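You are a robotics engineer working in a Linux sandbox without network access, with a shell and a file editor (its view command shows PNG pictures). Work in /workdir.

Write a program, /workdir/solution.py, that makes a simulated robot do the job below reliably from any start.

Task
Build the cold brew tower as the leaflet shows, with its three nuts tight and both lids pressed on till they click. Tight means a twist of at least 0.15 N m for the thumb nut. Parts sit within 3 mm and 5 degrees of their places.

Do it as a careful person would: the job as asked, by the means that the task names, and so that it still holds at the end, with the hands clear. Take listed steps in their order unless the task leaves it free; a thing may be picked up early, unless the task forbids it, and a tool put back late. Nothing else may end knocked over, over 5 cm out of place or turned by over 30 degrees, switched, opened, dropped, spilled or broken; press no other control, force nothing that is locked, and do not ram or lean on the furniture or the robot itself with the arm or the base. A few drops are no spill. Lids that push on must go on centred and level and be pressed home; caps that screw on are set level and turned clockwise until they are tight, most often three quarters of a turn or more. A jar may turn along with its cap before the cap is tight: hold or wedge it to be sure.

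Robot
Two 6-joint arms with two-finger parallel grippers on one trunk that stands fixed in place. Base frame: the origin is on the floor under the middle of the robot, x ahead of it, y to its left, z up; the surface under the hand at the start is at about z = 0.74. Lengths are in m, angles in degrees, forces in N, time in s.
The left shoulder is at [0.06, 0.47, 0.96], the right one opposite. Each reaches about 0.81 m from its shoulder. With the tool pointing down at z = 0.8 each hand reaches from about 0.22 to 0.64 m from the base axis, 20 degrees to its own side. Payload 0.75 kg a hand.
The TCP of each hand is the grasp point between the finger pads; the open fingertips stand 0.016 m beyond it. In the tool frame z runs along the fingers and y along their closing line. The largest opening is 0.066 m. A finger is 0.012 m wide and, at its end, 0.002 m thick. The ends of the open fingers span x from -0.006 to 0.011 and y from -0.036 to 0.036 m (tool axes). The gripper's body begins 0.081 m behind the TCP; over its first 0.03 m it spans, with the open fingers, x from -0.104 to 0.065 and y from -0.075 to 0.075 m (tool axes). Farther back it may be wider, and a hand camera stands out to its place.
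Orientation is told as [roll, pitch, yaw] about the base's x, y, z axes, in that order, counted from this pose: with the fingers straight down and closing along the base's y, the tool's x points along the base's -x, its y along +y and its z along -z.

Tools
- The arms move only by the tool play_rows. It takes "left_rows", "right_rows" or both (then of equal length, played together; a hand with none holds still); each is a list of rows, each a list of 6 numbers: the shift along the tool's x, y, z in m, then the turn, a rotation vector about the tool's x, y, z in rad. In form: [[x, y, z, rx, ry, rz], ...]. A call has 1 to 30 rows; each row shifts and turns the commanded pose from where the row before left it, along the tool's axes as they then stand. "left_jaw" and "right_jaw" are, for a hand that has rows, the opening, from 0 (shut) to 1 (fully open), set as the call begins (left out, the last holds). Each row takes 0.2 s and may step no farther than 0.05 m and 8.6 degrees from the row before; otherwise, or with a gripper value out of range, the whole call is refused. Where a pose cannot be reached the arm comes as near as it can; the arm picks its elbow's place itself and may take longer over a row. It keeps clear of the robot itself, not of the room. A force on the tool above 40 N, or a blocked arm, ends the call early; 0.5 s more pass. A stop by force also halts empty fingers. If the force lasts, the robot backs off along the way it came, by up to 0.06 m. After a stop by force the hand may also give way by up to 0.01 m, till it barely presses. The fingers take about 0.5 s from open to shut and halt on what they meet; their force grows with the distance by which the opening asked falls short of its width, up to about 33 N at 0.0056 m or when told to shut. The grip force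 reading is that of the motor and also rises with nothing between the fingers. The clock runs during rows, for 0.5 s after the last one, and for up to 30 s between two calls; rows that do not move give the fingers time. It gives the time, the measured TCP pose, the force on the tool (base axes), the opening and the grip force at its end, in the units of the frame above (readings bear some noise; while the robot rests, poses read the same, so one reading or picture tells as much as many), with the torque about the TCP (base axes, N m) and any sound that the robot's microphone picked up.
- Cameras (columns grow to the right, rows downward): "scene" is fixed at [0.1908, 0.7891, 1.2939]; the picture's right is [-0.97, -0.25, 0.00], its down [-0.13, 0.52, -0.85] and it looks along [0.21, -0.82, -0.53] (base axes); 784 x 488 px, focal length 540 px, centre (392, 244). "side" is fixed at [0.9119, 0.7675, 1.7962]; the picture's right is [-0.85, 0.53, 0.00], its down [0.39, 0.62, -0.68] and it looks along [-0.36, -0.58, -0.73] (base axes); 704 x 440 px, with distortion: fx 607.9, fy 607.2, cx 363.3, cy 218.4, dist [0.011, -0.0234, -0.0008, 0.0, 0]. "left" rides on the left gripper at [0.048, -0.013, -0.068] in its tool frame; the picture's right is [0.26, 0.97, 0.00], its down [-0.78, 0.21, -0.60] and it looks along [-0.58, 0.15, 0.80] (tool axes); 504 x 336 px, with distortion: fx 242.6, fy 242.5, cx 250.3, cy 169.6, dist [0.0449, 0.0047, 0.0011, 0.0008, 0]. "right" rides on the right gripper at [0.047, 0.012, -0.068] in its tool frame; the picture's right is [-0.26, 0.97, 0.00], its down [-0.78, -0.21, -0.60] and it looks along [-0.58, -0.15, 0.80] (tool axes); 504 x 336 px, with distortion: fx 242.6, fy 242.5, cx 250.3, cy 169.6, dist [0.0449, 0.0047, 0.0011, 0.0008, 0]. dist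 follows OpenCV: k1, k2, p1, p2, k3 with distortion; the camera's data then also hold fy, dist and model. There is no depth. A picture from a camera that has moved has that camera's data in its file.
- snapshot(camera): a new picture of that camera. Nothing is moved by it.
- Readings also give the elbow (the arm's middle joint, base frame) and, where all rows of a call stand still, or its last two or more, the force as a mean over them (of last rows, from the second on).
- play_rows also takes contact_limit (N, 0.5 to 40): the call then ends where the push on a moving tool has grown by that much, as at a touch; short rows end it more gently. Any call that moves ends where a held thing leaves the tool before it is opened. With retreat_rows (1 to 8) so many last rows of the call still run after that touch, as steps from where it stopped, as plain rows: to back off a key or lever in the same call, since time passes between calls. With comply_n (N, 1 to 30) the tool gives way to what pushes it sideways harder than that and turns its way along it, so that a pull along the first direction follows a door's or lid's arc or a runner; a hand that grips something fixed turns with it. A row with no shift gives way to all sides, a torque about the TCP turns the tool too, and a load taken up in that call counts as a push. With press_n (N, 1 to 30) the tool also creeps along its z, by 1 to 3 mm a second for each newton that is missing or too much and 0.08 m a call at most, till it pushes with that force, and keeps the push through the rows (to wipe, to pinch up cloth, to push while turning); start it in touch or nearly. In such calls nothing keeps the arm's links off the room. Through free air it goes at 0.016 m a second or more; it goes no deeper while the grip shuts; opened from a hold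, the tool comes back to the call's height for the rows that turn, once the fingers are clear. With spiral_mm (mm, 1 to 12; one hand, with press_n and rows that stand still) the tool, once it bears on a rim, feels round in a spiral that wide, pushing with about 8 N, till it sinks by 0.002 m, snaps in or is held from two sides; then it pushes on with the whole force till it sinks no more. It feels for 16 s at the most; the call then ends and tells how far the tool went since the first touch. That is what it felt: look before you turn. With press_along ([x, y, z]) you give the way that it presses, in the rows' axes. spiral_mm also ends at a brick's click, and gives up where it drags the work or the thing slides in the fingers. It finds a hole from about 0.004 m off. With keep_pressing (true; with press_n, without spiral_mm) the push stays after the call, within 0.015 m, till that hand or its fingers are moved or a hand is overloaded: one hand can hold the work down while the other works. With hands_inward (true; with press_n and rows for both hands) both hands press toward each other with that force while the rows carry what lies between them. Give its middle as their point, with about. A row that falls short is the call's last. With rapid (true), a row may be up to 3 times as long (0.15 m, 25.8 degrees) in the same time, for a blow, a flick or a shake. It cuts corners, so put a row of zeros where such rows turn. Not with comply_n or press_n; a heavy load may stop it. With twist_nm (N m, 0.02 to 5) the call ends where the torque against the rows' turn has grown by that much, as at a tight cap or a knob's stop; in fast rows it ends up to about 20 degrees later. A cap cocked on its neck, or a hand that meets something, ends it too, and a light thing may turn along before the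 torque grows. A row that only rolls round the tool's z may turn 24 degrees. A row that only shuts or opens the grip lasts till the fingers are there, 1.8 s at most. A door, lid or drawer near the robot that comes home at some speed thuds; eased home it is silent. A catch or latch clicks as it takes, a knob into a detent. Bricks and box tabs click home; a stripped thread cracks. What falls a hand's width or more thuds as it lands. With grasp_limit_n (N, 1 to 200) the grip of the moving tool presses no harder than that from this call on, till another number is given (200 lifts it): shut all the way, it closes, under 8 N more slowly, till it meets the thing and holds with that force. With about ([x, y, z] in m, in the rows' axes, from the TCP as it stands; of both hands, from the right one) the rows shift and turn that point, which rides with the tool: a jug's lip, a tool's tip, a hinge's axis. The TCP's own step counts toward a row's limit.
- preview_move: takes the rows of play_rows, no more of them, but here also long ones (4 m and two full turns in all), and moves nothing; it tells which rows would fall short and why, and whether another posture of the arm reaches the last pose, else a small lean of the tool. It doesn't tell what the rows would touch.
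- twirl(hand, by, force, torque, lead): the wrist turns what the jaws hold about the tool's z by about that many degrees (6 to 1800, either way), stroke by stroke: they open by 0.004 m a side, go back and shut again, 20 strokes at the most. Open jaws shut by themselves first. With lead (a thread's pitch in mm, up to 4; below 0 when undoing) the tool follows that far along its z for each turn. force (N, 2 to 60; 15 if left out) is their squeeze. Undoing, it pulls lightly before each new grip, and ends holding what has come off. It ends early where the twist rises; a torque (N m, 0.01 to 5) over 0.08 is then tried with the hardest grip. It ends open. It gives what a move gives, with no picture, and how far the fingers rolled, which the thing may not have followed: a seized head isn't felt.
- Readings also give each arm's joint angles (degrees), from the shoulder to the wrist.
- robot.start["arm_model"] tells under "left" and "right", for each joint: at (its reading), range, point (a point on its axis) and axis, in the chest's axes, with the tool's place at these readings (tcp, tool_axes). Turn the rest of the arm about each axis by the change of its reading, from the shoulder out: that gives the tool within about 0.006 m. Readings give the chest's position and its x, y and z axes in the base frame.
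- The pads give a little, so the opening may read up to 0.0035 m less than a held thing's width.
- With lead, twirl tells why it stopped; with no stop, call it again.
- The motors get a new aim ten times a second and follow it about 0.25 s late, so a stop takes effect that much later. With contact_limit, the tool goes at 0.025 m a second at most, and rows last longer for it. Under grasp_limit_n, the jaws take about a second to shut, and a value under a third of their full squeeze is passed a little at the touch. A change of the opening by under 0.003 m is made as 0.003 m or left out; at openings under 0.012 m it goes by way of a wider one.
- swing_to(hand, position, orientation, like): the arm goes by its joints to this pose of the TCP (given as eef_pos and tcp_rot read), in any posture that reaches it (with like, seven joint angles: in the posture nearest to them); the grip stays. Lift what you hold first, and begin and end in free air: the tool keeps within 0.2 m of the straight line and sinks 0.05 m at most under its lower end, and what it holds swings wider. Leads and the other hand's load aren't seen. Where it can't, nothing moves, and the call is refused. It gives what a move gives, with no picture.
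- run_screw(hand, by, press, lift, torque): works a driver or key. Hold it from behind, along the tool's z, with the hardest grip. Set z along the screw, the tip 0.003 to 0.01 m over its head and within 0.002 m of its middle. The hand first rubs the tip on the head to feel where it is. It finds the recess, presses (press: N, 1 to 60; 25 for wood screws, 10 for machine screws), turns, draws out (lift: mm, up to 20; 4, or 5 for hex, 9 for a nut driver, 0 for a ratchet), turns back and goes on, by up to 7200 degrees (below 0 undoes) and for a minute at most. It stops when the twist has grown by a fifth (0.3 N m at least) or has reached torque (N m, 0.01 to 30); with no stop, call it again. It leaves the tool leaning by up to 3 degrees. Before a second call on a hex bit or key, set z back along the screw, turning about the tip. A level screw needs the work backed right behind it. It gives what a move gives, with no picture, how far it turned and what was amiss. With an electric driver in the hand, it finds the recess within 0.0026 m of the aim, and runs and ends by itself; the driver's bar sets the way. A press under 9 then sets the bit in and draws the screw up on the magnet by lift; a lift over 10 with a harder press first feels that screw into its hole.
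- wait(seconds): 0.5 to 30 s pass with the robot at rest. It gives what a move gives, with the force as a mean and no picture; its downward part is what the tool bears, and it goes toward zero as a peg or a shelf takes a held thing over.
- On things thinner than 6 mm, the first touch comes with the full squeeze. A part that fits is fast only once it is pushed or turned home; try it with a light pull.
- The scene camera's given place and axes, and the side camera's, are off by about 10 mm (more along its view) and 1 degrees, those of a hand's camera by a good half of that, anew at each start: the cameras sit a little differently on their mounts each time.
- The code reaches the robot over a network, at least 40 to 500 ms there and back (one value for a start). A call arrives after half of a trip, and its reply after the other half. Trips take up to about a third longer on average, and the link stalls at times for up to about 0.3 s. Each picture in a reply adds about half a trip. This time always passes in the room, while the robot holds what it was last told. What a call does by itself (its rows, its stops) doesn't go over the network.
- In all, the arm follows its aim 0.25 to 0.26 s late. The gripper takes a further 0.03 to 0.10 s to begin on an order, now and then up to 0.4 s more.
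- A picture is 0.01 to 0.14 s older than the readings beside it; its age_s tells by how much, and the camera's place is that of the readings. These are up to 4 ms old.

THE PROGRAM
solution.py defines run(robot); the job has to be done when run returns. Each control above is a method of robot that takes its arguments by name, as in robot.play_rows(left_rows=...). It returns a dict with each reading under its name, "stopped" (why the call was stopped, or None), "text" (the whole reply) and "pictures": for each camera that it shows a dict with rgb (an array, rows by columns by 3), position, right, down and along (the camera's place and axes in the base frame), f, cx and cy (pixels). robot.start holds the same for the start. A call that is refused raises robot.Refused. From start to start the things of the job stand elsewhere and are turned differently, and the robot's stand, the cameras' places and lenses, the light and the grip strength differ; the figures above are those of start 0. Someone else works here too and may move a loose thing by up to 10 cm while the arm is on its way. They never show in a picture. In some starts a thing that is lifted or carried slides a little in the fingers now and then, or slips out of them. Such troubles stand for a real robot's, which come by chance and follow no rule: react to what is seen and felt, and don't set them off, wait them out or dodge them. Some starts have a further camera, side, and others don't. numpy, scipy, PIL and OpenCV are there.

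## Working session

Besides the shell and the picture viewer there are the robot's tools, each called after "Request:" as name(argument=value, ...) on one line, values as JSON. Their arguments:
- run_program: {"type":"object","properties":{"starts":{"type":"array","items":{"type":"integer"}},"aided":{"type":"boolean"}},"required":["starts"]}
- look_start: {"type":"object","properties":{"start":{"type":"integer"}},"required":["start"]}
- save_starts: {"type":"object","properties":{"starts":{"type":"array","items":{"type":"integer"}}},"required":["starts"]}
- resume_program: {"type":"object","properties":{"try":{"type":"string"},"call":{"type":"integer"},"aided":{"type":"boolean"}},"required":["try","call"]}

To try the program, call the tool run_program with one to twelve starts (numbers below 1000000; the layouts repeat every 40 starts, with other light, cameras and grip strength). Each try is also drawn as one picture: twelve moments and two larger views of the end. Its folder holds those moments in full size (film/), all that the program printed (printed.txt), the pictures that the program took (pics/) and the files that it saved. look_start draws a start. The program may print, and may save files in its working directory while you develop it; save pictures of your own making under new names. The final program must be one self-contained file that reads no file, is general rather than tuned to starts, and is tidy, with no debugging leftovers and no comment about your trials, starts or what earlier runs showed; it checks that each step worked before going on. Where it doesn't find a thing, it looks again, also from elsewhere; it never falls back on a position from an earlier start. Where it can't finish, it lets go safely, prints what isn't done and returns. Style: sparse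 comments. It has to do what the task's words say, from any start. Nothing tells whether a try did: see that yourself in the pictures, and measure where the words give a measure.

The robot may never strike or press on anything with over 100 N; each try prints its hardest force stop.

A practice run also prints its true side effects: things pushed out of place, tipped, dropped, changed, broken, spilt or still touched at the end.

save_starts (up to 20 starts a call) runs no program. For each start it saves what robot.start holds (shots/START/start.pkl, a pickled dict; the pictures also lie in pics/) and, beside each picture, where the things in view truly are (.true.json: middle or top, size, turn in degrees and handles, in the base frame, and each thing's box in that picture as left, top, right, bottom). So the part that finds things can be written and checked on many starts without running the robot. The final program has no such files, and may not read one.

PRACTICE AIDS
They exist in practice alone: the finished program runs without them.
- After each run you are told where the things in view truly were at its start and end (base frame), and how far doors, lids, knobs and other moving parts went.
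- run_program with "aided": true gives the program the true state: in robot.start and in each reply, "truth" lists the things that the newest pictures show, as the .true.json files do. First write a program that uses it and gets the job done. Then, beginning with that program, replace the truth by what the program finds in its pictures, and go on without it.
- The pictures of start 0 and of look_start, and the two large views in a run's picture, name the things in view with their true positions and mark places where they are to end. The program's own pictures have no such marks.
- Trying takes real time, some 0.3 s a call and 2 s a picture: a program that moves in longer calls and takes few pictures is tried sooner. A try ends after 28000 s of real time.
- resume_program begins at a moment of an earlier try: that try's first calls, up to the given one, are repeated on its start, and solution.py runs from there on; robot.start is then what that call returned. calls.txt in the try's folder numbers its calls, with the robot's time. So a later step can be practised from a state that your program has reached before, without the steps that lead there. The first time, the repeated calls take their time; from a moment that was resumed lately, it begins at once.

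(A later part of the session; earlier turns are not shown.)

```bash
cd /workdir; sed -n 1,330p src/k_tower.py
```

```text
# ---------------------------------------------------------------- the tower

Step = collections.namedtuple("Step", "name mate place entry")


def step(name, mate, height, entry, where=(0, 0, 0)):
    """A part's foot ends at a height in its mate's frame; they first meet when it is higher by entry. Both in mm."""
    return Step(name, mate, where + height * MM * UP, entry * MM)


LEAFLET = [step("coaster", "base", 16.3, 4), step("beaker", "coaster", 9.3, 3.7), step("brown lid", "beaker", 52, 8),
           *(step("sleeve", "base", 20, 215, post) for post in POSTS), step("shelf", "base", 115, 120),
           step("cup", "shelf", -12.3, 20.3), step("filter", "cup", 23, 41),
           *(step("sleeve", "base", 123, 112, post) for post in POSTS), step("shelf", "base", 218, 17),
           *(step("nut", "base", 231.5, 3.5, post) for post in POSTS),
           step("tank", "shelf", -8, 16), step("pale lid", "tank", 64, 8), step("needle", "pale lid", -58.3, 74.5)]
IN_TOWER = np.array([2 * MM, 2 * MM, 2 * MM, 2 * DEG, 2 * DEG, DEG])
AS_BUILT = np.array([2 * MM, 2 * MM, MM, 0.15 * DEG, 0.15 * DEG, 1.5 * DEG])
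LOOSELY = np.array([MM, MM, 0.5 * MM, 0, 0, 0])
FINGERTIP = np.array([8.5, 0, 16]) * MM
ROD_TIP = turned([(0, 3, 190, 235)], [(2.3, 235)])
NUT_TRAVEL, OVER_NUT, PITCH, TIGHT = 5.5 * MM, 26 * MM, MM, 0.22
POST_GRIPS = grips(0, 70, 18, 34, 15, range(55, 86, 10)) + grips(0, 190, 18, 34, 15, (70, 80, 90), 0.7)


def touching(arm, tilt, tip):
    """The pose in the tool of a level face that the fingertips touch."""
    return seat_in(arm, Grip(), tilt, tip)


class Builder(Hands):
    """The leaflet's steps."""

    def mate(self, step):
        return [part for part in self.built if part.name == step.mate][-1]

    def target(self, step):
        return self.mate(step).pose @ frame(None, step.place)

    def whole(self):
        base = self.built[0]
        solid = [part.shape.at(carry(inverse(base.seat), part.place)) for part in self.built[1:] if not part.shape.glass]
        return Thing("tower", base.seat, sum(solid, base.shape), self.built)

    def entrance(self, step):
        """A stand-in for what a part meets as it goes in."""
        mate = self.mate(step)
        if step.mate != "base" or step.name == "coaster":
            return Thing(mate.name, mate.seat, covers=[mate])
        tips = [ROD_TIP.at(post) for post in POSTS if step.name == "shelf" or norm((post - step.place)[:2]) < MM]
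        return Thing("rods", mate.seat, sum(tips[1:], tips[0]), [mate])

    def refit_tower(self, views, scale=1):
        """Moves all that is built onto the first arm's views, and each view onto it; tells whether they show it."""
        for view in views:
            view.locate()
        whole, things = self.whole(), self.known()
        others = [view for view in views if view.arm is not views[0].arm]
        undo = remember([*self.built, *views])
        was = whole.seat  #D
        tower = Play(whole, AS_BUILT * [scale, scale, 1, 1, 1, scale], [whole, *self.built])
        plays = [tower, Play(whole, BETWEEN_ARMS, others), *(Play(whole, PER_VIEW, [view]) for view in views)]
        for play, own in zip(plays, ([view for view in views if view not in others], others, *([view] for view in views))):
            seek([play], [whole], own, things)
        found, sought = refine(plays, [whole], views, things)
        say('tower', round(share_of(found, sought), 2), (found / np.maximum(sought, 1))[0], sought[0], (whole.place - was[:3, 3]) * 1000, np.degrees(to_rotvec(whole.seat[:3, :3] @ was[:3, :3].T)), round(np.degrees(lean(whole.seat)), 2), 'arms', plays[1].used[:3] * 2.5); keep('tower', views, [whole], self)  #D
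        if found.sum() < 0.45 * sought.sum():
            undo()
        return found.sum() > 0.45 * sought.sum() - 15

    def confirm_tower(self, views):
        if not (self.refit_tower(views) or self.refit_tower(views, 3)):
            raise Trouble("the tower isn't where it was")

    def find_tower(self):
        base = self.built[0]
        if len(self.built) == 1:
            return self.inspect(base)
        views = []
        for arm in self.arms:
            self.park(arm.partner)
            views += self.watch(arm, base, 1, (45, 60))
        if not any([self.refit_tower(views, scale) for scale in (6, 2, 1)]):
            raise Trouble("the tower isn't where it was")

    def way_to_post(self, arm, grip, poses, post):
        """The mark and the tool's poses of the best way to hold a post while the base goes through some poses."""
        base, start, spaces, options = self.built[0], self.built[0].seat, [], []
        for base.seat in (poses[0], poses[-1]):
            spaces.append(self.space(arm, width=grip.opening, other=len(poses) == 1))
        base.seat = start
        for tilt, swing in itertools.product(grip.tilts, range(-80, 81, 10)):
            places = carry(poses, post[None])[:, 0]
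            tools = frame(turn(2, bearing(places[0] - SHOULDER[arm.hand]) + swing * DEG), places) @ inverse(seat_in(arm, grip, tilt))
            before = tools[0] @ frame(None, -0.04 * UP)
            path = trace(arm.hand, [before, *tools])
            if path is not None:
                ends = (way_down(space, tool, 0.0).mark for space, tool in zip([spaces[0], *spaces], [before, *tools[[0, -1]]]))
                options.append((min(comfort(path), *ends) - abs(swing) / 400, tools))
        return max(options, key=lambda option: option[0], default=(0, None))

    def hold_post(self, arm, grip, tool):
        base = self.built[0]
        tool = inverse(base.seat) @ tool
        arm.jaws(grip.opening)
        self.travel(arm, joints(arm.hand, base.seat @ tool @ frame(None, -0.04 * UP)))
        self.confirm_tower([arm.look()])
        arm.way_out = -0.05 * UP
        arm.line(base.seat @ tool, 0.05)
        arm.settle(base.seat @ tool, 1.2 * MM, 2)
        arm.jaws(0, grip.force)
        say('post', arm.hand, arm.width * 1000)  #D
        if abs(arm.width - grip.width) > 4 * MM:
            raise Trouble("the post wasn't caught")

    def leave_post(self, arm, grip):
        arm.jaws(grip.opening)
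        self.back_out(arm)

    def stand(self):
        """Slides the base to where both arms reach over it, with a rod towards each shoulder."""
        base, lead = self.built[0], np.array([8 * MM, 8 * MM, 9 * DEG])
        for attempt in range(6):
            self.inspect(base)
            spots = [spot for spot in self.free_spots(0.088, self.built)
                     if self.room_at(np.linspace(base.place, spot, 12)[2:], self.built).min() > 0.08] + [base.place]
            spot = min(spots, key=lambda spot: np.abs(spot[:2] - [0.335, -0.02]).sum())
            yaw = wrap(bearing(base.seat[:, 0]), 120 * DEG)
            base.seat = frame(turn(2, yaw), base.place)
            miss = np.r_[(spot - base.place)[:2], -yaw]
            say('stand', base.place * 1000, round(np.degrees(yaw), 1), 'to', spot * 1000)  #D
            if (np.abs(miss) < [0.011, 0.011, 8 * DEG] * np.array(max(1, attempt / 2))).all():
                return
            *beyond, angle = np.clip(miss, -lead, lead) * min(attempt, 0.8)
            self.slide(frame(turn(2, angle), [*spot[:2] + beyond, base.place[2]]))
        raise Trouble("the base doesn't go where it is wanted")

    def slide(self, target):
        """Draws the base along by a rod in each hand, or with one hand if the other can't reach."""
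        base, grip = self.built[0], grips(0, 58, 6, 26, 200, range(45, 76, 10))[0]
        poses = np.concatenate([[base.seat], blend(base.seat, target, 24)])
        plans = {arm: self.way_to_post(arm, grip, poses, post) for arm, post in zip(self.arms, POSTS[1:])}
        say('slide', [round(p[0], 2) for p in plans.values()])  #D
        plans = {arm: tools for arm, (mark, tools) in plans.items() if mark > 0.25}
        if not plans:
            raise Trouble("the base is out of reach")
        for arm, tools in plans.items():
            self.hold_post(arm, grip, base.seat @ inverse(poses[0]) @ tools[0])
        next(iter(plans)).send(*(arm.orders(trace(arm.hand, tools[1:], arm.q)) for arm, tools in plans.items()))
        base.seat = target
        for arm in plans:
            self.leave_post(arm, grip)

    def vantage(self, arm, step, shun):
        """Two postures from which the other arm best sees how this arm's load lies against the tower."""
        load, things = arm.load, self.known()
        near = abs(self.astray_by(load, step)[1] - step.entry) < 0.025
        parts, size = (load, self.entrance(step) if near else self.whole()), 5 + (load.name == "shelf")

        def gain(view):
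            plays = [Play(load, np.repeat([3 * MM, 3 * DEG], 3)), Play(load, BETWEEN_ARMS, [view])]
            slopes = np.vstack([edge_points(part, view, things)[3] @ np.hstack([play.effect(part, view) for play in plays])
                                for part in parts])
            both = 0.2 * slopes.T @ slopes + np.diag(np.repeat([0, 1], 6))
            return (both[:6, :6] - both[:6, 6:] @ np.linalg.solve(both[6:, 6:], both[6:, :6]))[:size, :size]

        arm.partner.open_wide()
        return self.viewpoints(arm.partner, load.place - 0.03 * UP * (not near), 2, (50, 65, 78, 90),
                               (0.15, 0.19, 0.24, 0.3), gain, shun)

    def gauge(self, arm, step, postures=()):
        """Measures the load against the tower, from other postures if need be; gives those that served."""
        shun = []
        for _ in range(3):
            postures = postures or self.vantage(arm, step, shun)
            others = self.views_from(arm.partner, postures)
            if self.relate(arm, step, arm.look(), others):
                return postures
            shun, postures = shun + postures, []
        raise Trouble(f"the {arm.load.name} and the tower can't be made out")

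    def relate(self, arm, step, own, others):
        """Puts the tower where this arm's load would meet it, by views of both; tells whether they show them."""
        load, views, things = arm.load, [own, *others], self.known()
        plays = self.regard(arm, own, others)
        whole, entrance, undo = self.whole(), self.entrance(step), remember(self.built)
        was, foot = whole.seat, load.seat  #D
        tower, local = Play(whole, AS_BUILT * [1.3, 1.3, 2, 1, 1, 1], [whole, entrance, *self.built]), Play(entrance, LOOSELY)
        seek([tower], [whole], others or views, things)
        for play in plays[2:]:
            seek([play], [load, whole], play.members, things, [0.6])
        seek([local], [entrance], views, things, [0.7])
        found, sought = refine([*plays, tower, local], [load, entrance, whole], views, things, [1, 1, 0.3])
        say('gauge', *(f'{f.sum():.0f}/{s.sum():.0f}' for f, s in zip(found, sought)), (found[2] / np.maximum(sought[2], 1)), 'tower', (whole.place - was[:3, 3]) * 1000, np.degrees(to_rotvec(whole.seat[:3, :3] @ was[:3, :3].T)), 'local', local.used[:3], 'foot', (inverse(foot) @ load.seat)[:3, 3] * 1000); keep('gauge', views, [load, self.mate(step)], self)  #D
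        if not plays or share_of(found[2], sought[2]) < 0.4:
            undo()
            return False
        miss = entrance.place - self.mate(step).place
        for part in self.built:
            part.seat = shifted(part.seat, miss)
        return True

    def astray_by(self, part, step):
        """How far a part is beside and above its place, and how much it leans."""
        off = inverse(self.target(step)) @ part.pose
        return norm(off[:2, 3]), off[2, 3], lean(off)

    def snapped(self):
        return any("snap" in arm.heard for arm in self.arms)

    def bring(self, arm, step):
        """Holds the load just over where it enters its mate."""
        load = arm.load
        for _ in range(3):
            way = self.way_in(arm, self.target(step))
            say('bring', round(way.mark, 2), None if way.path is None else np.degrees(way.path[[0, -1]]).round().tolist())  #D
            if way.mark < 0.08:
                break
            self.travel(arm, way.path[0])
            arm.ahead, planned = way.path, way.mark
            if self.astray_by(load, step)[1] > step.entry + 0.035:
                self.gauge(arm, step)
            else:
                self.regard(arm, arm.look())
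            way = self.way_in(arm, self.target(step), way.tool)
            if way.mark > max(0.05, min(0.5 * planned, 0.25)):
                arm.line(shifted(way.tool, max(self.astray_by(load, step)[1], step.entry + 0.012) * UP))
                arm.line(shifted(way.tool, (step.entry + 0.012) * UP))
                return
        raise Awkward(f"no way to bring the {load.name} in")

    def insert(self, arm, step):
        """Feels the held part into its mate; whenever it stands on the rim, it is measured afresh and aimed a little aside."""
        load, watcher, postures = arm.load, arm.partner, []
        shallow, deep = np.maximum(step.entry - np.array([0.007, 0.012]), -1.5 * MM)
        inside = max(step.entry - 4.5 * MM, step.entry / 2)
        self.bring(arm, step)
        for attempt in range(16):
            postures = self.gauge(arm, step, postures if attempt % 3 else [])
            holes = carry(load.seat, POSTS * (load.name == "shelf"))
            way = self.way_in(arm, self.target(step), arm.pose)
            say('off', (load.place - self.target(step)[:3, 3]) * 1000, round(np.degrees(apart(arm.pose, way.tool)[1]), 1), round(way.mark, 2))  #D
            if way.mark < 0.02 or apart(arm.pose, way.tool)[1] > 8 * DEG:
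                self.get_clear(arm)
                self.bring(arm, step)
                postures = []
                continue
            target, stray = self.target(step), np.clip(0.25 * (attempt - 2), 0, 1.2)
            aside = frame(turn(2, 0.6 * stray * np.sin(1.9 * attempt) * DEG), stray * MM * heading(2.4 * attempt))
            tool = target @ aside @ inverse(target) @ way.tool
            if apart(arm.pose, tool)[1] > 2 * DEG:
                arm.line(shifted(tool, (step.entry + 0.008) * UP), 0.04)
            arm.settle(shifted(tool, (step.entry + 0.004) * UP), 0.5 * MM, 6, holes)
            was = load.place - self.target(step)[:3, 3]  #D
            arm.line(shifted(tool, shallow * UP), 0.025)
            if deep < shallow and self.astray_by(load, step)[1] < inside + 1.2 * MM:
                arm.line(shifted(tool, deep * UP), 0.025)
            say('probed', was * 1000, (load.place - self.target(step)[:3, 3] - step.entry * UP) * 1000, arm.force)  #D
            if self.astray_by(load, step)[1] < inside + 2 * MM:
                self.gauge(arm, step, sorted(postures, key=lambda q: np.abs(q - watcher.q).max()))
            beside, above, slant = self.astray_by(load, step)
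            say('in?', np.array([beside * 1000, (above - step.entry) * 1000, np.degrees(slant)]))  #D
            if beside < 4 * MM and above + min(load.shape.radius, 0.055) * max(slant - DEG, 0) < inside or self.snapped():
                return
            arm.line(shifted(tool, (step.entry + 0.01) * UP), 0.04)
        raise Awkward(f"the {step.name} doesn't go in")

    def lower(self, arm, step):
        """Lowers the load in stages, and eases it where it sticks."""
        load = arm.load
        for _ in range(4):
            goal = aligned(arm.pose, load, self.target(step))
            for height in spaced(max(self.astray_by(load, step)[1], -MM), -1.5 * MM, 0.04)[1:]:
                arm.line(shifted(goal, height * UP), 0.04)
                say('lower', round(height * 1000), (load.place - self.target(step)[:3, 3] - height * UP) * 1000, arm.force)  #D
                if self.astray_by(load, step)[1] > height + 7 * MM:
                    break
            if self.astray_by(load, step)[1] < 6 * MM or self.snapped():
                return
            arm.line(shifted(arm.pose, 3 * MM * UP), 0.025)
            self.gauge(arm, step)
        raise Trouble(f"the {step.name} sticks on its way down")

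    def hangs(self, part, step, views):
        """Looks for a part all along its way in; tells whether it is there."""
        guesses = []
        for height in spaced(0.006, step.entry + 0.006, 0.009):
            part.seat = shifted(self.target(step), height * UP)
            guesses.append((likeness(part, views, self.things, IN_TOWER * [1, 1, 2, 1.5, 1.5, 1]), part.seat))
        score, seat = max(guesses, key=lambda guess: guess[0])
        part.seat = seat if score > 0.7 else self.target(step)
        say('hangs', round(score, 2), (seat[:3, 3] - self.target(step)[:3, 3]) * 1000, np.degrees(lean(seat)))  #D
        return score > 0.7

    def sits(self, arm, part, step, play=3 * MM):
        """Looks whether a part that was let go is in its place."""
        slants, views = (20, 40, 55) if part.name == "filter" else (45, 60, 75), []
        part.seat, part.astray = self.target(step), False
        for watcher, count in ((arm.partner, 1), (arm, 1), (arm, 2)):
            views += self.watch(watcher, part, count, slants)
            if watcher is arm:
                self.confirm_tower(views)
                part.seat = self.target(step)
                score = likeness(part, views, self.things, IN_TOWER)
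                beside, above, slant = self.astray_by(part, step)
                off = inverse(self.target(step)) @ part.pose; say('CHECK', part.name, round(score, 2), off[:3, 3] * 1000, np.degrees(off[:2, 2])); keep('check', views, [part, self.mate(step)], self)  #D
                if score > 0.55 and beside < (3.3 if step.name == "coaster" else 4.5) * MM and above < play and slant < 3 * DEG:
                    shift = (part.place - self.target(step)[:3, 3]) * [1, 1, 0]
                    part.seat = shifted(self.target(step), shift * min(1, 1.5 * MM / (beside + 1e-9)))
                    return True
        if self.snapped():
            part.seat = self.target(step)
            return True
        part.astray = score < 0.55 and not self.hangs(part, step, views)
        return False

    def placed(self, step):
        """The part of a step, if it already sits in its place."""
        for part in self.loose(step.name):
            if not part.holder and self.astray_by(part, step)[0] < 0.012 and self.sits(self.nearest_arm(part.place), part, step):
                return part

    def add(self, step):
        part = self.placed(step)
        if not part:
            arm = self.fetch(step.name, self.target(step))
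            part = arm.load
            self.insert(arm, step)
```

```bash
cd /workdir; sed -n 330,610p src/k_tower.py; cat dev/harness.py dev/mk.sh dev/full.py dev/noscrew.py
```

```text
            self.insert(arm, step)
            self.lower(arm, step)
            self.let_go(arm, self.start_thread(arm, part) if step.name == "nut" else ())
            if not self.sits(arm, part, step):
                raise Trouble(f"the {part.name} isn't in its place")
        self.built.append(part)

    def pushes(self, step):
        """The ways to push the coaster home between two rods: mark, arm, direction from the base, first and last pose."""
        base = self.built[0]
        for arm, tilt, gap in itertools.product(self.arms, np.radians([45, 52]), np.radians([60, 180, 300])):
            seat = touching(arm, tilt, np.array([-2, 0, 16]) * MM) @ frame(None, [0.025, 0, -0.014])
            end = frame(turn(2, gap + np.pi), step.place) @ inverse(seat)
            start, space = shifted(end, 0.063 * heading(gap)), self.space(arm, self.loose("coaster"), width=0.016, other=False)
            mark = min(way_down(space, base.pose @ end, 0).mark, way_down(space, base.pose @ start, 0.07).mark)
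            yield mark, arm, heading(gap), start, end

    def push(self, arm, start, end):
        base = self.built[0]
        self.park(arm.partner)
        arm.jaws(0.016)
        self.travel(arm, joints(arm.hand, shifted(base.pose @ start, 0.05 * UP)))
        self.confirm_tower([arm.look()])
        arm.line(base.pose @ start)
        arm.settle(base.pose @ start, 0.8 * MM, 3)
        arm.way_out = (inverse(end) @ start)[:3, 3]
        arm.line(base.pose @ end, 0.025)
        self.back_out(arm)
        arm.line(shifted(arm.pose, 0.05 * UP))

    def lay_coaster(self, step):
        """The open hand doesn't pass between the rods, so the coaster is set on the plate and pushed into its recess."""
        if not any(part.holder or self.in_tower(part.place) for part in self.loose("coaster")):
            self.stand()
        for part in self.loose("coaster"):
            if part.astray:
                self.search(part)
        coaster = next((part for part in self.loose("coaster") if not part.holder and self.in_tower(part.place)), None)
        if not coaster:
            side = max(self.pushes(step), key=lambda push: push[0] + 0.3 * (push[1] is self.right))[2]
            beside = Step("coaster", "base", 0.048 * side + 0.02 * UP, 0)
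            arm = self.fetch("coaster", self.target(beside))
            coaster = arm.load
            self.bring(arm, beside)
            self.gauge(arm, beside)
            tool = aligned(arm.pose, coaster, self.target(beside))
            arm.settle(shifted(tool, 0.005 * UP), MM, 3, PAD)
            arm.line(tool, 0.025)
            self.let_go(arm)
        off = carry(inverse(self.target(step)), coaster.place)
        _, arm, _, start, end = max(self.pushes(step), key=lambda push: (
            round(push[2] @ off, 6), push[0] + 0.3 * (push[1] is self.right and push[0] > 0.25)))
        self.push(arm, start, end)
        if not self.sits(arm, coaster, step):
            raise Trouble("the coaster isn't in its place")
        self.built.append(coaster)

    def press(self, step):
        """Presses a lid home with the fingertips, harder and harder till it snaps."""
        lid, ways = self.built[-1], []
        top = frame(None, lid.shape.height * UP)
        for arm, tilt in itertools.product(self.arms, np.radians([0, 9, 11, 13, 20, 30, 45, 60])):
            space = self.space(arm, [lid], width=0.022, other=False)
            way = best_way(space, lid.pose @ top, touching(arm, tilt, FINGERTIP), self.rise_over((lid.pose @ top)[:3, 3]))
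            ways.append((min(way.mark, 0.5) + 0.5 * np.cos(tilt) + 0.05 * way.mark, way, arm))
        _, way, arm = max(ways, key=lambda entry: entry[0])
        say('press', arm.hand, round(way.mark, 2), round(np.degrees(lean(way.tool @ frame(DOWN)))))  #D
        if way.mark < 0.05:
            raise Trouble(f"no way to press the {lid.name}")
        tool = inverse(lid.pose) @ way.tool
        self.park(arm.partner)
        arm.jaws(0.022)
        self.travel(arm, way.path[0])
        self.confirm_tower([arm.look()])
        tool = lid.pose @ tool
        arm.line(shifted(tool, (arm.pose[2, 3] - tool[2, 3]) * UP))
        arm.line(shifted(tool, 0.008 * UP))
        arm.settle(shifted(tool, 0.005 * UP), 0.8 * MM, 4)
        for force in range(3, 37, 3):
            arm.bear(shifted(tool, -MM * UP), FINGERTIP + arm.fingers, force)
            say('force', force, (carry(arm.pose, FINGERTIP) - carry(tool, FINGERTIP)) * 1000, arm.force, arm.heard)  #D
            if self.snapped() or norm(arm.force) > 34:
                break
        arm.line(shifted(tool, 0.01 * UP), 0.03)
        self.get_clear(arm)

    def close(self, step):
        self.add(step)
        try:
            if not self.snapped():
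                self.press(step)
        finally:
            lid = self.built.pop()
        if not self.snapped():
            raise Trouble(f"the {lid.name} doesn't snap on")
        self.built.append(lid)

    def swing_round(self, arm, tool, axis, way, space, most):
        """The joints' path as far as the tool can go round an upright axis, one way or the other."""
        path, back = [joints(arm.hand, tool, arm.q if arm.load else None)], shifted(tool, -axis)
        while path[0] is not None and 5 * len(path) <= most:
            q = joints(arm.hand, shifted(frame(turn(2, way * 5 * DEG * len(path))) @ back, axis), path[-1])
            if q is None or comfort(q[None]) < 0.4 or len(path) % 3 == 0 and space.clearance(q) < 0.008:
                break
            path.append(q)
        return path

    def start_thread(self, arm, nut):
        """Turns a nut that was just set on; gives the way back."""
        space = self.space(arm, self.built, load=False)
        tool = shifted(aligned(arm.pose, nut, frame(None, nut.place)), -1.5 * MM * UP)
        path = self.swing_round(arm, tool, nut.place, -1, space, 45)
        say('start thread', 5 * len(path) - 5)  #D
        arm.follow(path, 0.12)
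        return path[::-1]

    def stroke_for(self, arm, nut):
        """The worth of an arm's best stroke on a nut, and its tool's poses, as seen from the nut."""
        options, space = [(0, None)], self.space(arm, self.built, width=0.04, other=False)
        for tilt in np.radians([0, 4, 8, 12, 16, 22, 30, 40]):
            tool = frame(turn(2, bearing(nut.place - SHOULDER[arm.hand]))) @ inverse(seat_in(arm, GRIPS["nut"][0], tilt))
            back, on = (5 * len(self.swing_round(arm, shifted(tool, nut.place), nut.place, way, space, 105)) - 10 for way in (1, -1))
            angles = np.radians(np.arange(back, -on - 1, -5))
            stroke = frame(turn(2, angles), np.outer(angles - back * DEG, UP) * PITCH / (2 * np.pi)) @ tool
            if min(back, on) >= 0 and len(stroke) >= 8 and way_down(space, shifted(stroke[len(stroke) // 2], nut.place), OVER_NUT).mark > 0.15:
                options.append(((back + on) / (1 + 2 * tilt), stroke))
        return max(options, key=lambda option: option[0])

    def plan_screwing(self, nut):
        """The arm that turns a nut and its stroke, and the grip and pose with which the other holds another post."""
        base, plans = self.built[0], []
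        posts = [post for post in POSTS if norm((carry(base.seat, post) - nut.place)[:2]) > 0.02]
        for arm in self.arms:
            worth, stroke = self.stroke_for(arm, nut)
            arm.ahead = trace(arm.hand, shifted(stroke[::3], nut.place)) if worth else []
            for grip, post in itertools.product(POST_GRIPS, posts) if worth else ():
                mark, tools = self.way_to_post(arm.partner, grip, base.seat[None], post)
                if mark > 0.12:
                    plans.append((worth * min(0.3 + mark, 1) * grip.worth, arm, stroke, grip, tools[0]))
                    say('  hold', arm.hand, round(worth), 5 * len(stroke), round(grip.height, 2), round(mark, 2)) if not REC else 0  #D
            arm.ahead = []
        if not plans:
            raise Trouble("no way to turn the nut and hold the tower")
        return max(plans, key=lambda plan: plan[0])[1:]

    def twist(self, arm, nut, stroke):
        """One stroke with the hardest grip; tells whether it was ended by the nut's resistance."""
        arm.settle(shifted(stroke[0], nut.place), 1.2 * MM, 1, PAD)
        arm.jaws(0)
        if abs(arm.width - GRIPS["nut"][0].width) > 4 * MM:
            raise Trouble("the nut wasn't caught")
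        stopped = False
        try:
            arm.follow(trace(arm.hand, shifted(stroke, nut.place - 0.5 * MM * UP), arm.q), rest=0, twist_nm=TIGHT)
        except Halted as halt:
            stopped = "torque" in str(halt)
            if "force" in str(halt) and not stopped:
                raise
        say('turn', round(np.degrees(apart(arm.pose, stroke[0])[1])), 'of', 5 * len(stroke) - 5, stopped, 'h', round((nut.place[2] - self.built[0].place[2]) * 1000, 1), 'tz', round(-arm.torque @ arm.pose[:3, 2], 3), round(arm.width * 1000, 1), arm.force, arm.heard)  #D
        arm.jaws(0.04)
        return stopped

    def keep_track(self, nut, view, slack):
        """Measures a nut on its rod; the tower is taken to have moved only as far as the slack doesn't explain."""
        was = nut.seat
        if fit(nut, [view], self.things, np.repeat([2 * MM, 0], 3))[0] < 0.4:
            nut.seat = was
            raise Trouble("the nut can't be made out")
        aside = (nut.place - was[:3, 3]) * [1, 1, 0]
        say('nut seen', aside * 1000)  #D
        nut.seat = shifted(nut.seat, -aside)
        for part in self.built:
            part.seat = shifted(part.seat, aside * max(0, 1 - slack / (norm(aside) + 1e-9)))

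    def screw(self, step):
        """Turns a nut down in strokes, while the other hand holds a post, till it resists twice running."""
        nut, stops = self.built[-1], 0
        for arm in self.arms:
            self.park(arm)
        arm, stroke, grip, hold = self.plan_screwing(nut)
        helper, middle = arm.partner, len(stroke) // 2

        def swing_to(index):
            here = np.argmin([apart(arm.pose, pose)[1] for pose in stroke])
            arm.follow(trace(arm.hand, shifted(stroke[spaced(here, index, 1).round().astype(int)], nut.place), arm.q))

        say('screw', arm.hand, round(np.degrees(lean(stroke[0] @ frame(DOWN)))), 5 * len(stroke), 'hold', grip.height)  #D
        self.hold_post(helper, grip, hold)
        arm.jaws(0.04)
        self.travel(arm, joints(arm.hand, shifted(stroke[middle], nut.place + OVER_NUT * UP)))
        self.keep_track(nut, arm.look(), 0.0)
        arm.line(shifted(stroke[middle], nut.place), 0.04)
        for _ in range(2 + 9 * 72 // len(stroke)):
            swing_to(0)
            self.keep_track(nut, arm.look(), 2 * MM)
            stops = (stops + 1) * self.twist(arm, nut, stroke)
            if stops == 2:
                break
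        swing_to(middle)
        self.get_clear(arm)
        self.leave_post(helper, grip)
        self.find_tower()
        if not self.sits(arm, nut, step._replace(place=step.place - NUT_TRAVEL * UP), 2 * MM) or stops < 2:
            raise Trouble("the nut doesn't get tight")

    def recover(self, keep=False):
        """Frees the hands, and empties them unless they may keep what they hold."""
        self.unseen = []
        for arm in self.arms:
            arm.ahead, arm.bias = [], np.zeros(6)
            if not arm.load and arm.width < 0.03:
                arm.jaws(arm.width + 0.016)
        empty = [arm for arm in self.arms if not arm.load]
        for arm in 2 * empty:
            self.back_out(arm)
            if self.space(arm).clearance(arm.q) < 0.012:
                self.get_clear(arm)
            with contextlib.suppress(NoWay):
                self.park(arm)
        for arm in self.arms:
            if arm.load:
                self.get_clear(arm)
        for arm in empty:
            self.park(arm)
        for arm in self.arms:
            if arm.load and not keep:
                self.set_down(arm, self.places_for(arm.load))

    def persist(self, action, *arguments):
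        """Does something, and after a mishap sets things right and does it again."""
        trouble = None
        for attempt in range(8):
            try:
                if attempt:
                    self.recover(attempt % 3 and not isinstance(trouble, Awkward))
                    if self.built:
                        self.find_tower()
                return action(*arguments)
            except Exception as error:
                say('TROUBLE', repr(error) if isinstance(error, Trouble) else _tb.format_exc())  #D
                trouble = error
        raise Trouble(trouble)

    def carry_out(self, step):
        for arm in self.arms:
            arm.heard = ""
        self.persist({"coaster": self.lay_coaster, "brown lid": self.close, "pale lid": self.close}.get(step.name, self.add), step)
        if step.name == "nut":
            self.persist(self.screw, step)

    def finish(self):
        for _ in range(3):
            try:
                self.recover()
                for arm in self.arms:
                    self.park(arm)
                return
            except Exception as error:
                print(f"While clearing the hands: {error}")


def run(robot):
    builder, steps = Builder(robot), list(LEAFLET)
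    try:
        builder.wake()
        builder.persist(builder.calibrate)
        builder.persist(builder.prepare)
        while steps:
            checkpoint(builder, str(len(LEAFLET) - len(steps))); say('=====', steps[0].name)  #D
            builder.carry_out(steps[0])
            steps.pop(0)
        print("The tower is built.")
    except Exception as error:
        print(f"Stopped: {error}. Not done: {', '.join(step.name for step in steps)}.")
    builder.finish()


# ================================================================ DEV HARNESS (not in the final program)
import sys as _sys, types as _types, pickle as _pickle, time as _time, traceback as _tb, os as _os
np.set_printoptions(precision=2, suppress=True, linewidth=200)
_mod = _sys.modules.setdefault('sol', _types.ModuleType('sol'))
def _register():
    for _k, _v in list(globals().items()):
        if isinstance(_v, type) and _v.__module__ in (globals().get('__name__'), 'builtins', 'sol') and _k[0] != '_' and _v.__name__ == _k:
            try: _v.__module__ = 'sol'; setattr(_mod, _k, _v)
            except TypeError: pass
class Rec:
    def __init__(s, robot):
        s.r = robot; s.start = robot.start; s.Refused = getattr(robot, 'Refused', Exception); s.n = 0; s.log = []; s.t = robot.start.get('time', 0); s.truth = robot.start.get('truth')
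    def __getattr__(s, name):
        if name.startswith('__'): raise AttributeError(name)
        f = getattr(s.r, name)
        def call(**kw):
            s.n += 1
            try: o = f(**kw)
            except Exception as e:
                say('REFUSED', name, repr(e)[:300]); raise
            s.t = o.get('time', s.t)
            if 'truth' in o: s.truth = o['truth']
            s.log.append((s.n, name, kw, {k: v for k, v in o.items() if k not in ('pictures', 'text')}))
            odd = {k: v for k, v in o.items() if v is not None and name != 'snapshot' and k not in ('text', 'time', 'pictures', 'truth', 'taken', 'taken ', 'chest position', 'chest axes', 'stops so far', 'truth') and not k.startswith(('left_', 'right_')) and 'joints allow' not in k}
            if odd: say('ODD', name, str(odd)[:260])
            return o
        return call
    def __reduce__(s): return (type(None), ())
MAX_TROUBLE, MAX_REAL, T0 = 6, 9000, _time.time()
REC = None; LINES = []; KEEP = []
def say(*a):
    LINES.append(f"[{REC.n if REC else 0} {REC.t if REC else 0:.0f} {_time.time() - T0:.0f}] " + ' '.join(str(x) for x in a))
    if REC and a and str(a[0]) == 'TROUBLE' and sum(' TROUBLE ' in l for l in LINES) > MAX_TROUBLE or REC and _time.time() - T0 > MAX_REAL and str(a[0]) != 'real' and not str(a[0]).startswith('Traceback'): raise KeyboardInterrupt('dev cap')
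    if not REC: print(LINES[-1])
    elif len(LINES) % 10 == 0: open('say.txt', 'w').write('\n'.join(LINES) + '\n')
def save(name, obj):
    _register(); _pickle.dump(obj, open(name + '.pkl', 'wb'))
def harnessed(fn):
    def run(robot):
        global REC
        REC = Rec(robot); t = _time.time()
        try: fn(REC)
        except BaseException: say(_tb.format_exc()); print(_tb.format_exc()[-300:])
        finally:
            say('real', round(_time.time() - t), 'cpu', round(_time.process_time()))
            open('say.txt', 'w').write('\n'.join(LINES) + '\n'); save('calls', REC.log); save('keep', KEEP); print(LINES[-1])
    return run
def keep(tag, views, things, b):
    if not things or not views: return
    KEEP.append((len(LINES), tag, [(v.arm.hand, _png(v), v.pose, v.tools, v.widths) for v in views],
                 [(t.name, t.seat, t.holder and t.holder.hand, t.shape if t.name == 'tower' else None) for t in things],
                 [(t.name, t.seat, t.holder and t.holder.hand) for t in b.things if t not in things], REC and REC.truth))
def restore(robot, path, n=0):
    _register()
    b = _pickle.load(open(path, 'rb')); robot.n = getattr(b, 'call_no', n)
    for a in b.arms: a.robot = robot; a.__dict__.setdefault('way_out', None); a.__dict__.setdefault('snags', [])
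    for t in b.things: t.shape = SHAPES[t.name]; t.__dict__.setdefault('covers', set()); t.__dict__.setdefault('home', None)
    return b
def checkpoint(b, name):
    b.call_no = REC.n; say('CHECKPOINT', name); save('cp_' + name, b)
    open('say.txt', 'w').write('\n'.join(LINES) + '\n')
def dump_stock(b, views, spots):
    for v in views: v.__dict__.pop('tones', None)
    if b.built: save(f'stock{REC.n}', (b, views, spots, REC.truth))
def start_no(): return int(_os.getcwd().split('start')[-1])
def _png(v):
    if not hasattr(v, 'png'): v.png = cv2.imencode('.jpg', v.rgb, [cv2.IMWRITE_JPEG_QUALITY, 97, cv2.IMWRITE_JPEG_SAMPLING_FACTOR, cv2.IMWRITE_JPEG_SAMPLING_FACTOR_444])[1]
    return v.png
#!/bin/sh
cd /workdir; (cat src/*.py dev/harness.py; for f in "$@"; do cat dev/$f; done) > solution.py; python3 -m py_compile solution.py
run = harnessed(run)
Builder.screw = lambda self, step: None
MAX_TROUBLE, MAX_REAL = 8, 4200
```

```bash
cd /workdir; for d in runs/029_start*; do echo $d; awk '/===== /{n=$NF} n=="nut" && (/in\?/||/probed/||/CHECK nut/||/ plan nut/||/TROUBLE/)' $d/say.txt | cut -c1-150; done | head -190
```

```text
runs/029_start106
[1456 2495 3536] plan nut left 0.94 (0.0, 40, 0.0102, array([-50.,  57.,  64.,  49.,  45., -88.]))
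[1484 2536 3597] probed [0.14 0.35 9.29] [ 0.81  0.49 -3.31] [-0.8  2.2  4.2]
[1490 2542 3628] in? [ 2.95 -2.71  0.29]
[1501 2560 3666] CHECK nut 1.01 [0.75 1.18 0.11] [-1.1  -0.34]
[1615 2845 4880] CHECK nut 1.12 [-0.07 -0.01  0.01] [0.13 0.26]
[1622 2860 4892] plan nut right 0.45 (0.0, 50, 0.0102, array([ 38.,  66.,  51.,  20.,  13., -24.]))
[1648 2906 4945] probed [0.16 0.13 8.38] [ 0.3   0.92 -3.45] [-0.8  0.7  4.7]
[1656 2915 4994] in? [ 0.73 -4.08  1.03]
[1667 2935 5037] CHECK nut 0.94 [-0.33  0.56  0.01] [-0.24  0.31]
[1786 3223 6587] CHECK nut 0.97 [ 0.16  0.52 -0.4 ] [-0.33  0.05]
[1791 3238 6599] plan nut left 0.96 (0.0, 30, 0.0102, array([-15.,  58.,  58., -23.,  85., 135.]))
[1823 3287 6657] probed [0.22 0.53 6.84] [ 0.52 -0.35 -2.33] [ 4.8 -9.7  2.7]
[1831 3298 6716] in? [ 0.43 -2.98  0.83]
[1842 3314 6748] CHECK nut 0.86 [ 0.72  0.01 -0.41] [-0.42  0.49]
[1948 3578 8198] CHECK nut 0.97 [ 0.74 -0.9  -0.48] [-0.08  0.83]
runs/029_start75
runs/029_start76
[1053 2014 2544] plan nut left 0.94 (0.0, 50, 0.0102, array([-32.,  58.,  68., -66.,  45., 104.]))
[1080 2059 2597] probed [0.18 0.09 6.67] [ 1.42  0.8  -2.72] [0.5 0.1 1. ]
[1086 2065 2635] in? [ 0.57 -1.24  1.29]
[1100 2083 2668] probed [ 1.36 -0.15  9.25] [ 1.45 -0.1  -1.23] [-0.4  1.4  4.7]
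[1106 2090 2711] in? [ 0.56 -1.26  1.68]
[1120 2108 2747] probed [-1.11  0.15  8.74] [ 0.84  0.47 -3.43] [ 1.  -2.1  2.2]
[1126 2115 2791] in? [ 1.1  -1.22  0.88]
[1140 2134 2934] probed [-3.01  1.03  2.45] [ 3.36  2.47 -2.27] [-0.6  0.8  2. ]
[1146 2140 2988] in? [ 1.65 -1.03  3.13]
[1160 2160 3071] probed [-0.08  0.28  7.86] [-1.47 -1.31 -0.28] [ 0.  -0.9  2.9]
[1166 2166 3116] in? [7.21 2.36 2.3 ]
[1181 2188 3156] probed [ 0.96 -0.89  7.7 ] [ 1.34 -0.58 -1.99] [-1.6  2.   3.9]
[1187 2194 3198] in? [ 0.66 -1.26  2.03]
[1202 2216 3335] TROUBLE Halted('the nut has slipped from the fingers')
[1216 2254 3380] CHECK nut 0.85 [-0.38  1.22 -0.27] [-0.15  0.15]
[1338 2562 4789] CHECK nut 1.12 [-0.32  0.22 -0.01] [-0.01 -0.3 ]
[1344 2577 4800] plan nut left 0.96 (0.0, 30, 0.0102, array([-44.,  56.,  61.,  34.,  62., -96.]))
[1379 2640 4867] probed [-0.95 -0.5   7.01] [ 0.63  0.43 -3.18] [-0.4  0.6  5.5]
[1388 2653 4934] in? [ 0.68 -2.78  0.86]
[1399 2671 4972] CHECK nut 0.76 [ 0.55  0.94 -0.38] [-0.38  0.64]
[1557 3010 6678] CHECK nut 0.92 [ 0.09  0.42 -0.62] [0.18 0.57]
[1562 3024 6688] plan nut left 0.91 (0.0, 50, 0.0102, array([-12.,  56.,  71., -56.,  67., 120.]))
[1598 3085 6751] probed [-0.23  0.39  6.32] [ 0.61 -0.33 -4.57] [ 2.1 -1.1  5.6]
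[1606 3096 6814] in? [ 0.61 -0.89  3.99]
[1622 3121 6859] probed [-0.94  0.42  7.02] [ 0.63 -0.47 -3.81] [0.4 1.3 4. ]
[1630 3132 6922] in? [ 0.52 -1.12  3.6 ]
[1646 3158 6974] probed [ 0.69 -0.52 10.03] [ 1.54 -2.55 -1.11] [-0.2  0.1  5.5]
[1654 3170 7038] in? [1.61 0.75 2.9 ]
[1670 3195 7084] probed [0.55 0.09 8.01] [ 1.75 -0.1  -3.67] [-0.6 -0.7  3.9]
[1678 3205 7146] in? [ 1.9  -1.48  1.16]
[1690 3223 7178] probed [-0.35 -0.4   7.96] [ 0.35  0.15 -0.76] [0.2 2.4 5. ]
[1698 3233 7235] in? [1.38 1.01 1.18]
[1714 3255 7273] probed [ 1.04 -0.2   7.31] [ 1.33  0.49 -4.22] [-0.5 -0.5  5.4]
[1722 3265 7347] in? [ 0.46 -1.33  0.89]
[1738 3289 7399] probed [0.99 1.42 7.35] [-0.76  0.19 -2.58] [0.6 0.2 5. ]
[1746 3299 7461] in? [ 1.22 -1.5   0.68]
[1762 3322 7505] probed [1.   0.53 6.57] [ 0.98 -1.15 -1.5 ] [-0.9  1.6  3.5]
[1770 3332 7570] in? [2.69 0.98 0.82]
[1783 3352 7605] probed [0.79 0.44 7.73] [ 0.77  0.78 -3.77] [0.3 1.6 3.5]
[1791 3362 7682] in? [ 2.24 -1.36  0.6 ]
[1805 3384 7728] probed [-1.38  0.78  8.14] [ 0.78  0.12 -1.94] [1.6 1.8 3.8]
[1813 3394 7793] in? [ 0.9  -1.21  1.09]
[1829 3416 7836] probed [ 0.32 -1.29  8.15] [ 1.8  -2.28 -0.13] [-0.2  2.3  4.9]
[1837 3426 7895] in? [4.5  2.14 1.92]
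[1849 3445 7932] probed [0.7  1.03 8.58] [ 1.39  0.69 -3.72] [-1.  -0.2  3.9]
[1857 3454 8008] in? [ 0.56 -1.19  1.19]
[1873 3479 8059] probed [-1.21  0.1   6.82] [-1.12 -0.18 -1.3 ] [ 0.9 -0.3  3.2]
[1881 3489 8117] in? [ 2.39 -1.29  0.61]
[1897 3512 8158] probed [ 0.67 -1.55  9.05] [ 1.32  0.31 -2.49] [-0.2 -2.1  1.8]
[1905 3522 8213] in? [ 1.63 -1.27  0.17]
[1921 3545 8258] probed [-1.21  0.51  8.69] [ 0.47  0.83 -1.57] [2.4 0.  4. ]
[1929 3555 8324] in? [ 3.35 -0.75  0.92]
[1944 3578 8370] probed [-0.83 -1.11  7.26] [-0.44 -2.64  0.19] [-1.1  3.5  3.7]
[1952 3589 8432] in? [4.54 1.98 0.85]
[1953 3591 8442] TROUBLE Awkward("the nut doesn't go in")
[1984 3669 8523] plan nut left 0.92 (0.0, 50, 0.0102, array([-45.,  62.,  59., -64.,  38.,  91.]))
[2026 3748 8608] probed [-0.56  0.08  6.83] [ 0.68  0.56 -1.76] [ 0.8 -0.9  2.8]
[2034 3758 8669] in? [ 0.98 -1.35  1.27]
[2050 3782 8710] probed [0.01 0.24 6.55] [ 0.7   0.11 -3.44] [ 0.3 -2.1  2.3]
[2058 3792 8779] in? [ 0.79 -1.31  1.17]
[2074 3815 8817] probed [-0.72 -0.21  6.87] [ 0.47  1.19 -1.32] [ 0.9 -0.1  2.4]
[2082 3825 8876] in? [ 3.46 -0.86  1.15]
[2109 3868 8943] probed [-0.96 -0.77  9.17] [-0.66  0.55 -2.98] [-0.5  0.8  3.3]
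[2114 3872 8974] in? [ 0.25 -0.73  1.52]
[2122 3884 9000] probed [ 0.11 -0.47  7.99] [ 0.53 -0.98 -1.03] [-0.6  1.4  3.2]
    say('probed', was * 1000, (load.place - self.target(step)[:3, 3] - step.entry * UP) * 1000, arm.force)  #D
    if REC and a and str(a[0]) == 'TROUBLE' and sum(' TROUBLE ' in l for l in LINES) > MAX_TROUBLE or REC and _time.time() - T0 > MAX_REAL and str(a[0
runs/029_start77
runs/029_start78
runs/029_start79
[915 1843 2408] plan nut left 0.96 (0.0, 40, 0.0102, array([-38.,  55.,  69., -37.,  77., 130.]))
[932 1867 2428] TROUBLE Trouble("the nut wasn't caught")
[954 1930 2480] plan nut left 0.92 (0.0, 40, 0.0102, array([-36.,  43.,  96., -57.,  49., 122.]))
[986 1990 2554] probed [-0.06  0.43  7.17] [-0.23 -0.75 -2.91] [ 1.2 -0.5  3.3]
[994 2001 2623] in? [ 1.67 -4.34  0.38]
[1005 2022 2684] CHECK nut 0.99 [ 0.67  1.34 -0.3 ] [-0.46  0.35]
[1153 2352 4240] CHECK nut 1.04 [ 0.56 -0.15 -0.14] [-0.64  0.8 ]
[1159 2370 4254] plan nut left 1.23 (0.0, 0, 0.0102, array([-25.,  51.,  66.,   0.,  62., -43.]))
[1189 2425 4313] probed [-0.01 -0.05  6.51] [-0.54  0.09 -3.22] [ 4.6 -8.8  2.3]
[1195 2433 4355] in? [ 1.81 -2.8   1.8 ]
[1206 2455 4400] CHECK nut 0.97 [ 0.6   1.05 -0.12] [-0.63  0.66]
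[1309 2741 5585] CHECK nut 0.86 [ 0.92  0.58 -0.38] [-0.92  0.65]
[1314 2757 5595] plan nut left 1.04 (0.0, 20, 0.0102, array([ -9.,  53.,  66., -13.,  77., 146.]))
[1344 2808 5657] probed [-1.37  0.95  7.69] [-0.3   0.12 -0.15] [ 3.  -8.1  2.7]
[1350 2815 5695] in? [ 3.49 -0.61  0.77]
[1364 2835 5729] probed [0.76 0.89 6.47] [-0.56 -0.15 -2.67] [ 5.6 -8.7  2.5]
[1370 2842 5774] in? [ 1.86 -3.55  0.4 ]
[1381 2862 5819] CHECK nut 1.03 [ 0.53 -0.12 -0.1 ] [0.15 0.55]
[1487 3150 7285] CHECK nut 0.92 [ 0.35 -0.39 -0.3 ] [0.59 0.85]
runs/029_start81
[1118 2096 2716] plan nut left 1.03 (0.0, 20, 0.0102, array([-26.,  52.,  68., -12.,  77., 147.]))
[1147 2145 2784] probed [ 0.1  -0.14  6.99] [-0.14 -0.11 -3.84] [ 3.1 -5.1 -1.6]
[1156 2159 2890] in? [ 1.63 -2.05  0.42]
[1167 2176 2945] CHECK nut 0.84 [-0.14  0.04  0.03] [-0.43  0.76]
[1315 2492 4507] CHECK nut 0.9 [ 0.15 -0.33 -0.14] [-0.12  0.85]
[1322 2509 4519] plan nut left 1.26 (0.0, 0, 0.0102, array([-20.,  33., 103.,   0.,  44., -68.]))
[1353 2560 4574] probed [-0.2   0.83  6.61] [ 0.04 -0.17 -3.32] [ 2.8 -2.4  9. ]
[1360 2568 4618] in? [ 1.59 -3.39  0.71]
[1372 2592 4660] CHECK nut 0.66 [-0.23  0.02 -0.33] [-0.52  0.45]
[1467 2850 5915] CHECK nut 0.93 [ 0.16  0.76 -0.43] [0.02 0.72]
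[1474 2867 5928] plan nut left 1.05 (0.0, 20, 0.0102, array([  1.,  40.,  92., -15.,  64., 147.]))
[1484 2886 5942] TROUBLE Halted('the nut has slipped from the fingers')
[1512 2942 5990] plan nut left 1.04 (0.0, 20, 0.0102, array([  0.,  40.,  91., -15.,  64., 147.]))
[1542 2989 6048] probed [-0.12 -0.34  7.23] [ 0.15  0.74 -4.04] [ 4.3 -9.5  1.7]
[1550 2999 6108] in? [ 2.16 -2.85  0.84]
[1563 3020 6160] CHECK nut 0.88 [-0.08 -0.16 -0.08] [0.89 0.31]
[1675 3304 7635] CHECK nut 1.09 [ 0.2   0.22 -0.56] [-0.74  0.25]
runs/029_start83
[978 1858 2467] plan nut left 0.99 (0.0, 30, 0.0102, array([-33.,  56.,  62., -33.,  68., 107.]))
[1009 1909 2530] probed [-0.3   0.41  7.18] [ 1.38  0.03 -4.56] [1.2 0.7 6.8]
[1014 1914 2563] in? [ 1.49 -3.07  0.22]
[1025 1932 2606] CHECK nut 1.09 [-0.93  0.75 -0.5 ] [0.25 0.78]
[1160 2279 4262] CHECK nut 1.04 [-0.55 -0.08 -0.06] [0.44 0.17]
[1160 2279 4262] TROUBLE Trouble("the nut doesn't get tight")
[1234 2448 4747] CHECK nut 0.99 [-0.94  0.29 -0.02] [ 0.82 -0.15]
[1239 2462 4759] plan nut left 1.13 (0.0, 10, 0.0102, array([-32.,  42.,  85.,   0.,  44.,  -2.]))
[1268 2515 4832] probed [-0.06  0.39  8.26] [-0.22  0.87 -2.71] [ 2.8 -5.  -1.2]
[1277 2528 4905] in? [ 1.86 -2.75  0.47]
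[1288 2548 4949] CHECK nut 1.01 [-0.42  1.17 -0.15] [-1.15  0.  ]
[1367 2786 6238] TROUBLE Trouble("the nut can't be made out")
[1423 2912 6475] CHECK nut 0.97 [-0.32  0.74 -0.33] [-0.33  0.64]
[1428 2927 6485] plan nut left 0.97 (0.0, 20, 0.0102, array([-18.,  48.,  75., -14.,  73., 144.]))
[1458 2977 6534] probed [ 0.14 -0.15  7.32] [ 0.61 -0.61 -4.13] [-0.3 -0.1  5.7]
[1465 2986 6583] in? [ 1.38 -3.14  0.32]
[1478 3008 6628] CHECK nut 1.09 [-0.31 -0.4  -0.11] [-0.23  0.12]
[1585 3297 8122] CHECK nut 1.04 [ 0.87 -0.65 -0.72] [-1.67  0.54]
runs/029_start85
[1015 1927 2486] plan nut left 0.88 (0.0, 30, 0.0102, array([ -47.,   41.,   93.,   41.,   50., -111.]))
[1039 1967 2542] probed [-0.27  0.23  8.18] [ 0.1  -0.41 -4.03] [  7.8 -10.9   1.8]
[1045 1973 2583] in? [ 3.21 -4.14  0.36]
[1056 1988 2622] CHECK nut 0.97 [-0.21 -0.53 -0.14] [0.38 0.59]
[1160 2249 3846] CHECK nut 0.95 [-0.04 -0.95 -0.52] [0.63 0.42]
[1166 2264 3858] plan nut left 1.18 (0.0, 10, 0.0102, array([-33.,  43.,  82.,   1.,  44.,  -3.]))
[1194 2314 3912] probed [-0.1   0.34  6.72] [ 0.33  0.09 -3.69] [ 4.9 -9.6  2.4]
[1203 2327 3989] in? [ 1.33 -3.61  0.52]
[1214 2345 4029] CHECK nut 0.91 [ 0.25 -0.13 -0.25] [-1.38 -0.57]
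[1324 2630 5258] CHECK nut 0.8 [ 0.84 -0.76 -0.6 ] [0.05 0.47]
[1329 2646 5272] plan nut left 0.91 (0.0, 30, 0.0102, array([ -36.,   55.,   64.,   20.,   84., -144.]))
[1356 2699 5333] probed [0.38 0.03 6.73] [ 0.21 -0.47 -2.37] [ 4.7 -9.6  2.2]
[1362 2705 5369] in? [ 3.43 -4.05  0.45]
[1373 2723 5418] CHECK nut 0.97 [ 0.36 -0.94  0.15] [-0.44 -0.42]
[1479 2988 6704] CHECK nut 0.97 [-0.45 -1.27 -0.67] [0.41 0.13]
runs/029_start87
[938 1633 2124] plan nut left 0.99 (0.0, 20, 0.0102, array([-28.,  39.,  93.,  -2.,  28.,   4.]))
[972 1686 2201] probed [ 0.5  -0.68  7.6 ] [ 0.32  0.33 -4.19] [  7.3 -10.2   2.2]
[981 1699 2274] in? [ 1.33 -3.16  0.29]
[992 1715 2317] CHECK nut 1.0 [ 0.03 -0.41 -0.09] [0.33 0.77]
[1145 2025 3745] CHECK nut 0.98 [-0.09 -0.25 -0.02] [0.01 0.6 ]
[1151 2040 3758] plan nut left 1.24 (0.0, 0, 0.0102, array([-19.,  39.,  91.,   0.,  50., -37.]))
[1180 2087 3809] probed [0.08 0.04 8.23] [-0.32 -0.29 -2.68] [ 3.7 -7.   0.3]
[1189 2098 3860] in? [ 0.45 -3.28  1.15]
[1200 2116 3893] CHECK nut 1.08 [ 0.34 -0.88 -0.1 ] [-1.09  0.2 ]
[1302 2376 5093] CHECK nut 1.12 [ 0.1  -0.52 -0.39] [0.07 0.86]
[1307 2391 5105] plan nut left 1.05 (0.0, 20, 0.0102, array([ -8.,  50.,  71., -13.,  75., 147.]))
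[1341 2442 5159] probed [0.67 0.62 6.54] [ 0.75 -0.2  -3.57] [ 4.3 -9.8  2.6]
[1349 2453 5209] in? [ 1.7  -3.2   0.02]
[1362 2473 5251] CHECK nut 1.02 [ 1.61 -1.37 -0.02] [-1. -0.]
[1467 2738 6501] CHECK nut 0.94 [ 0.25 -0.49 -0.4 ] [-0.4   0.18]
runs/029_start90
runs/029_start91
```

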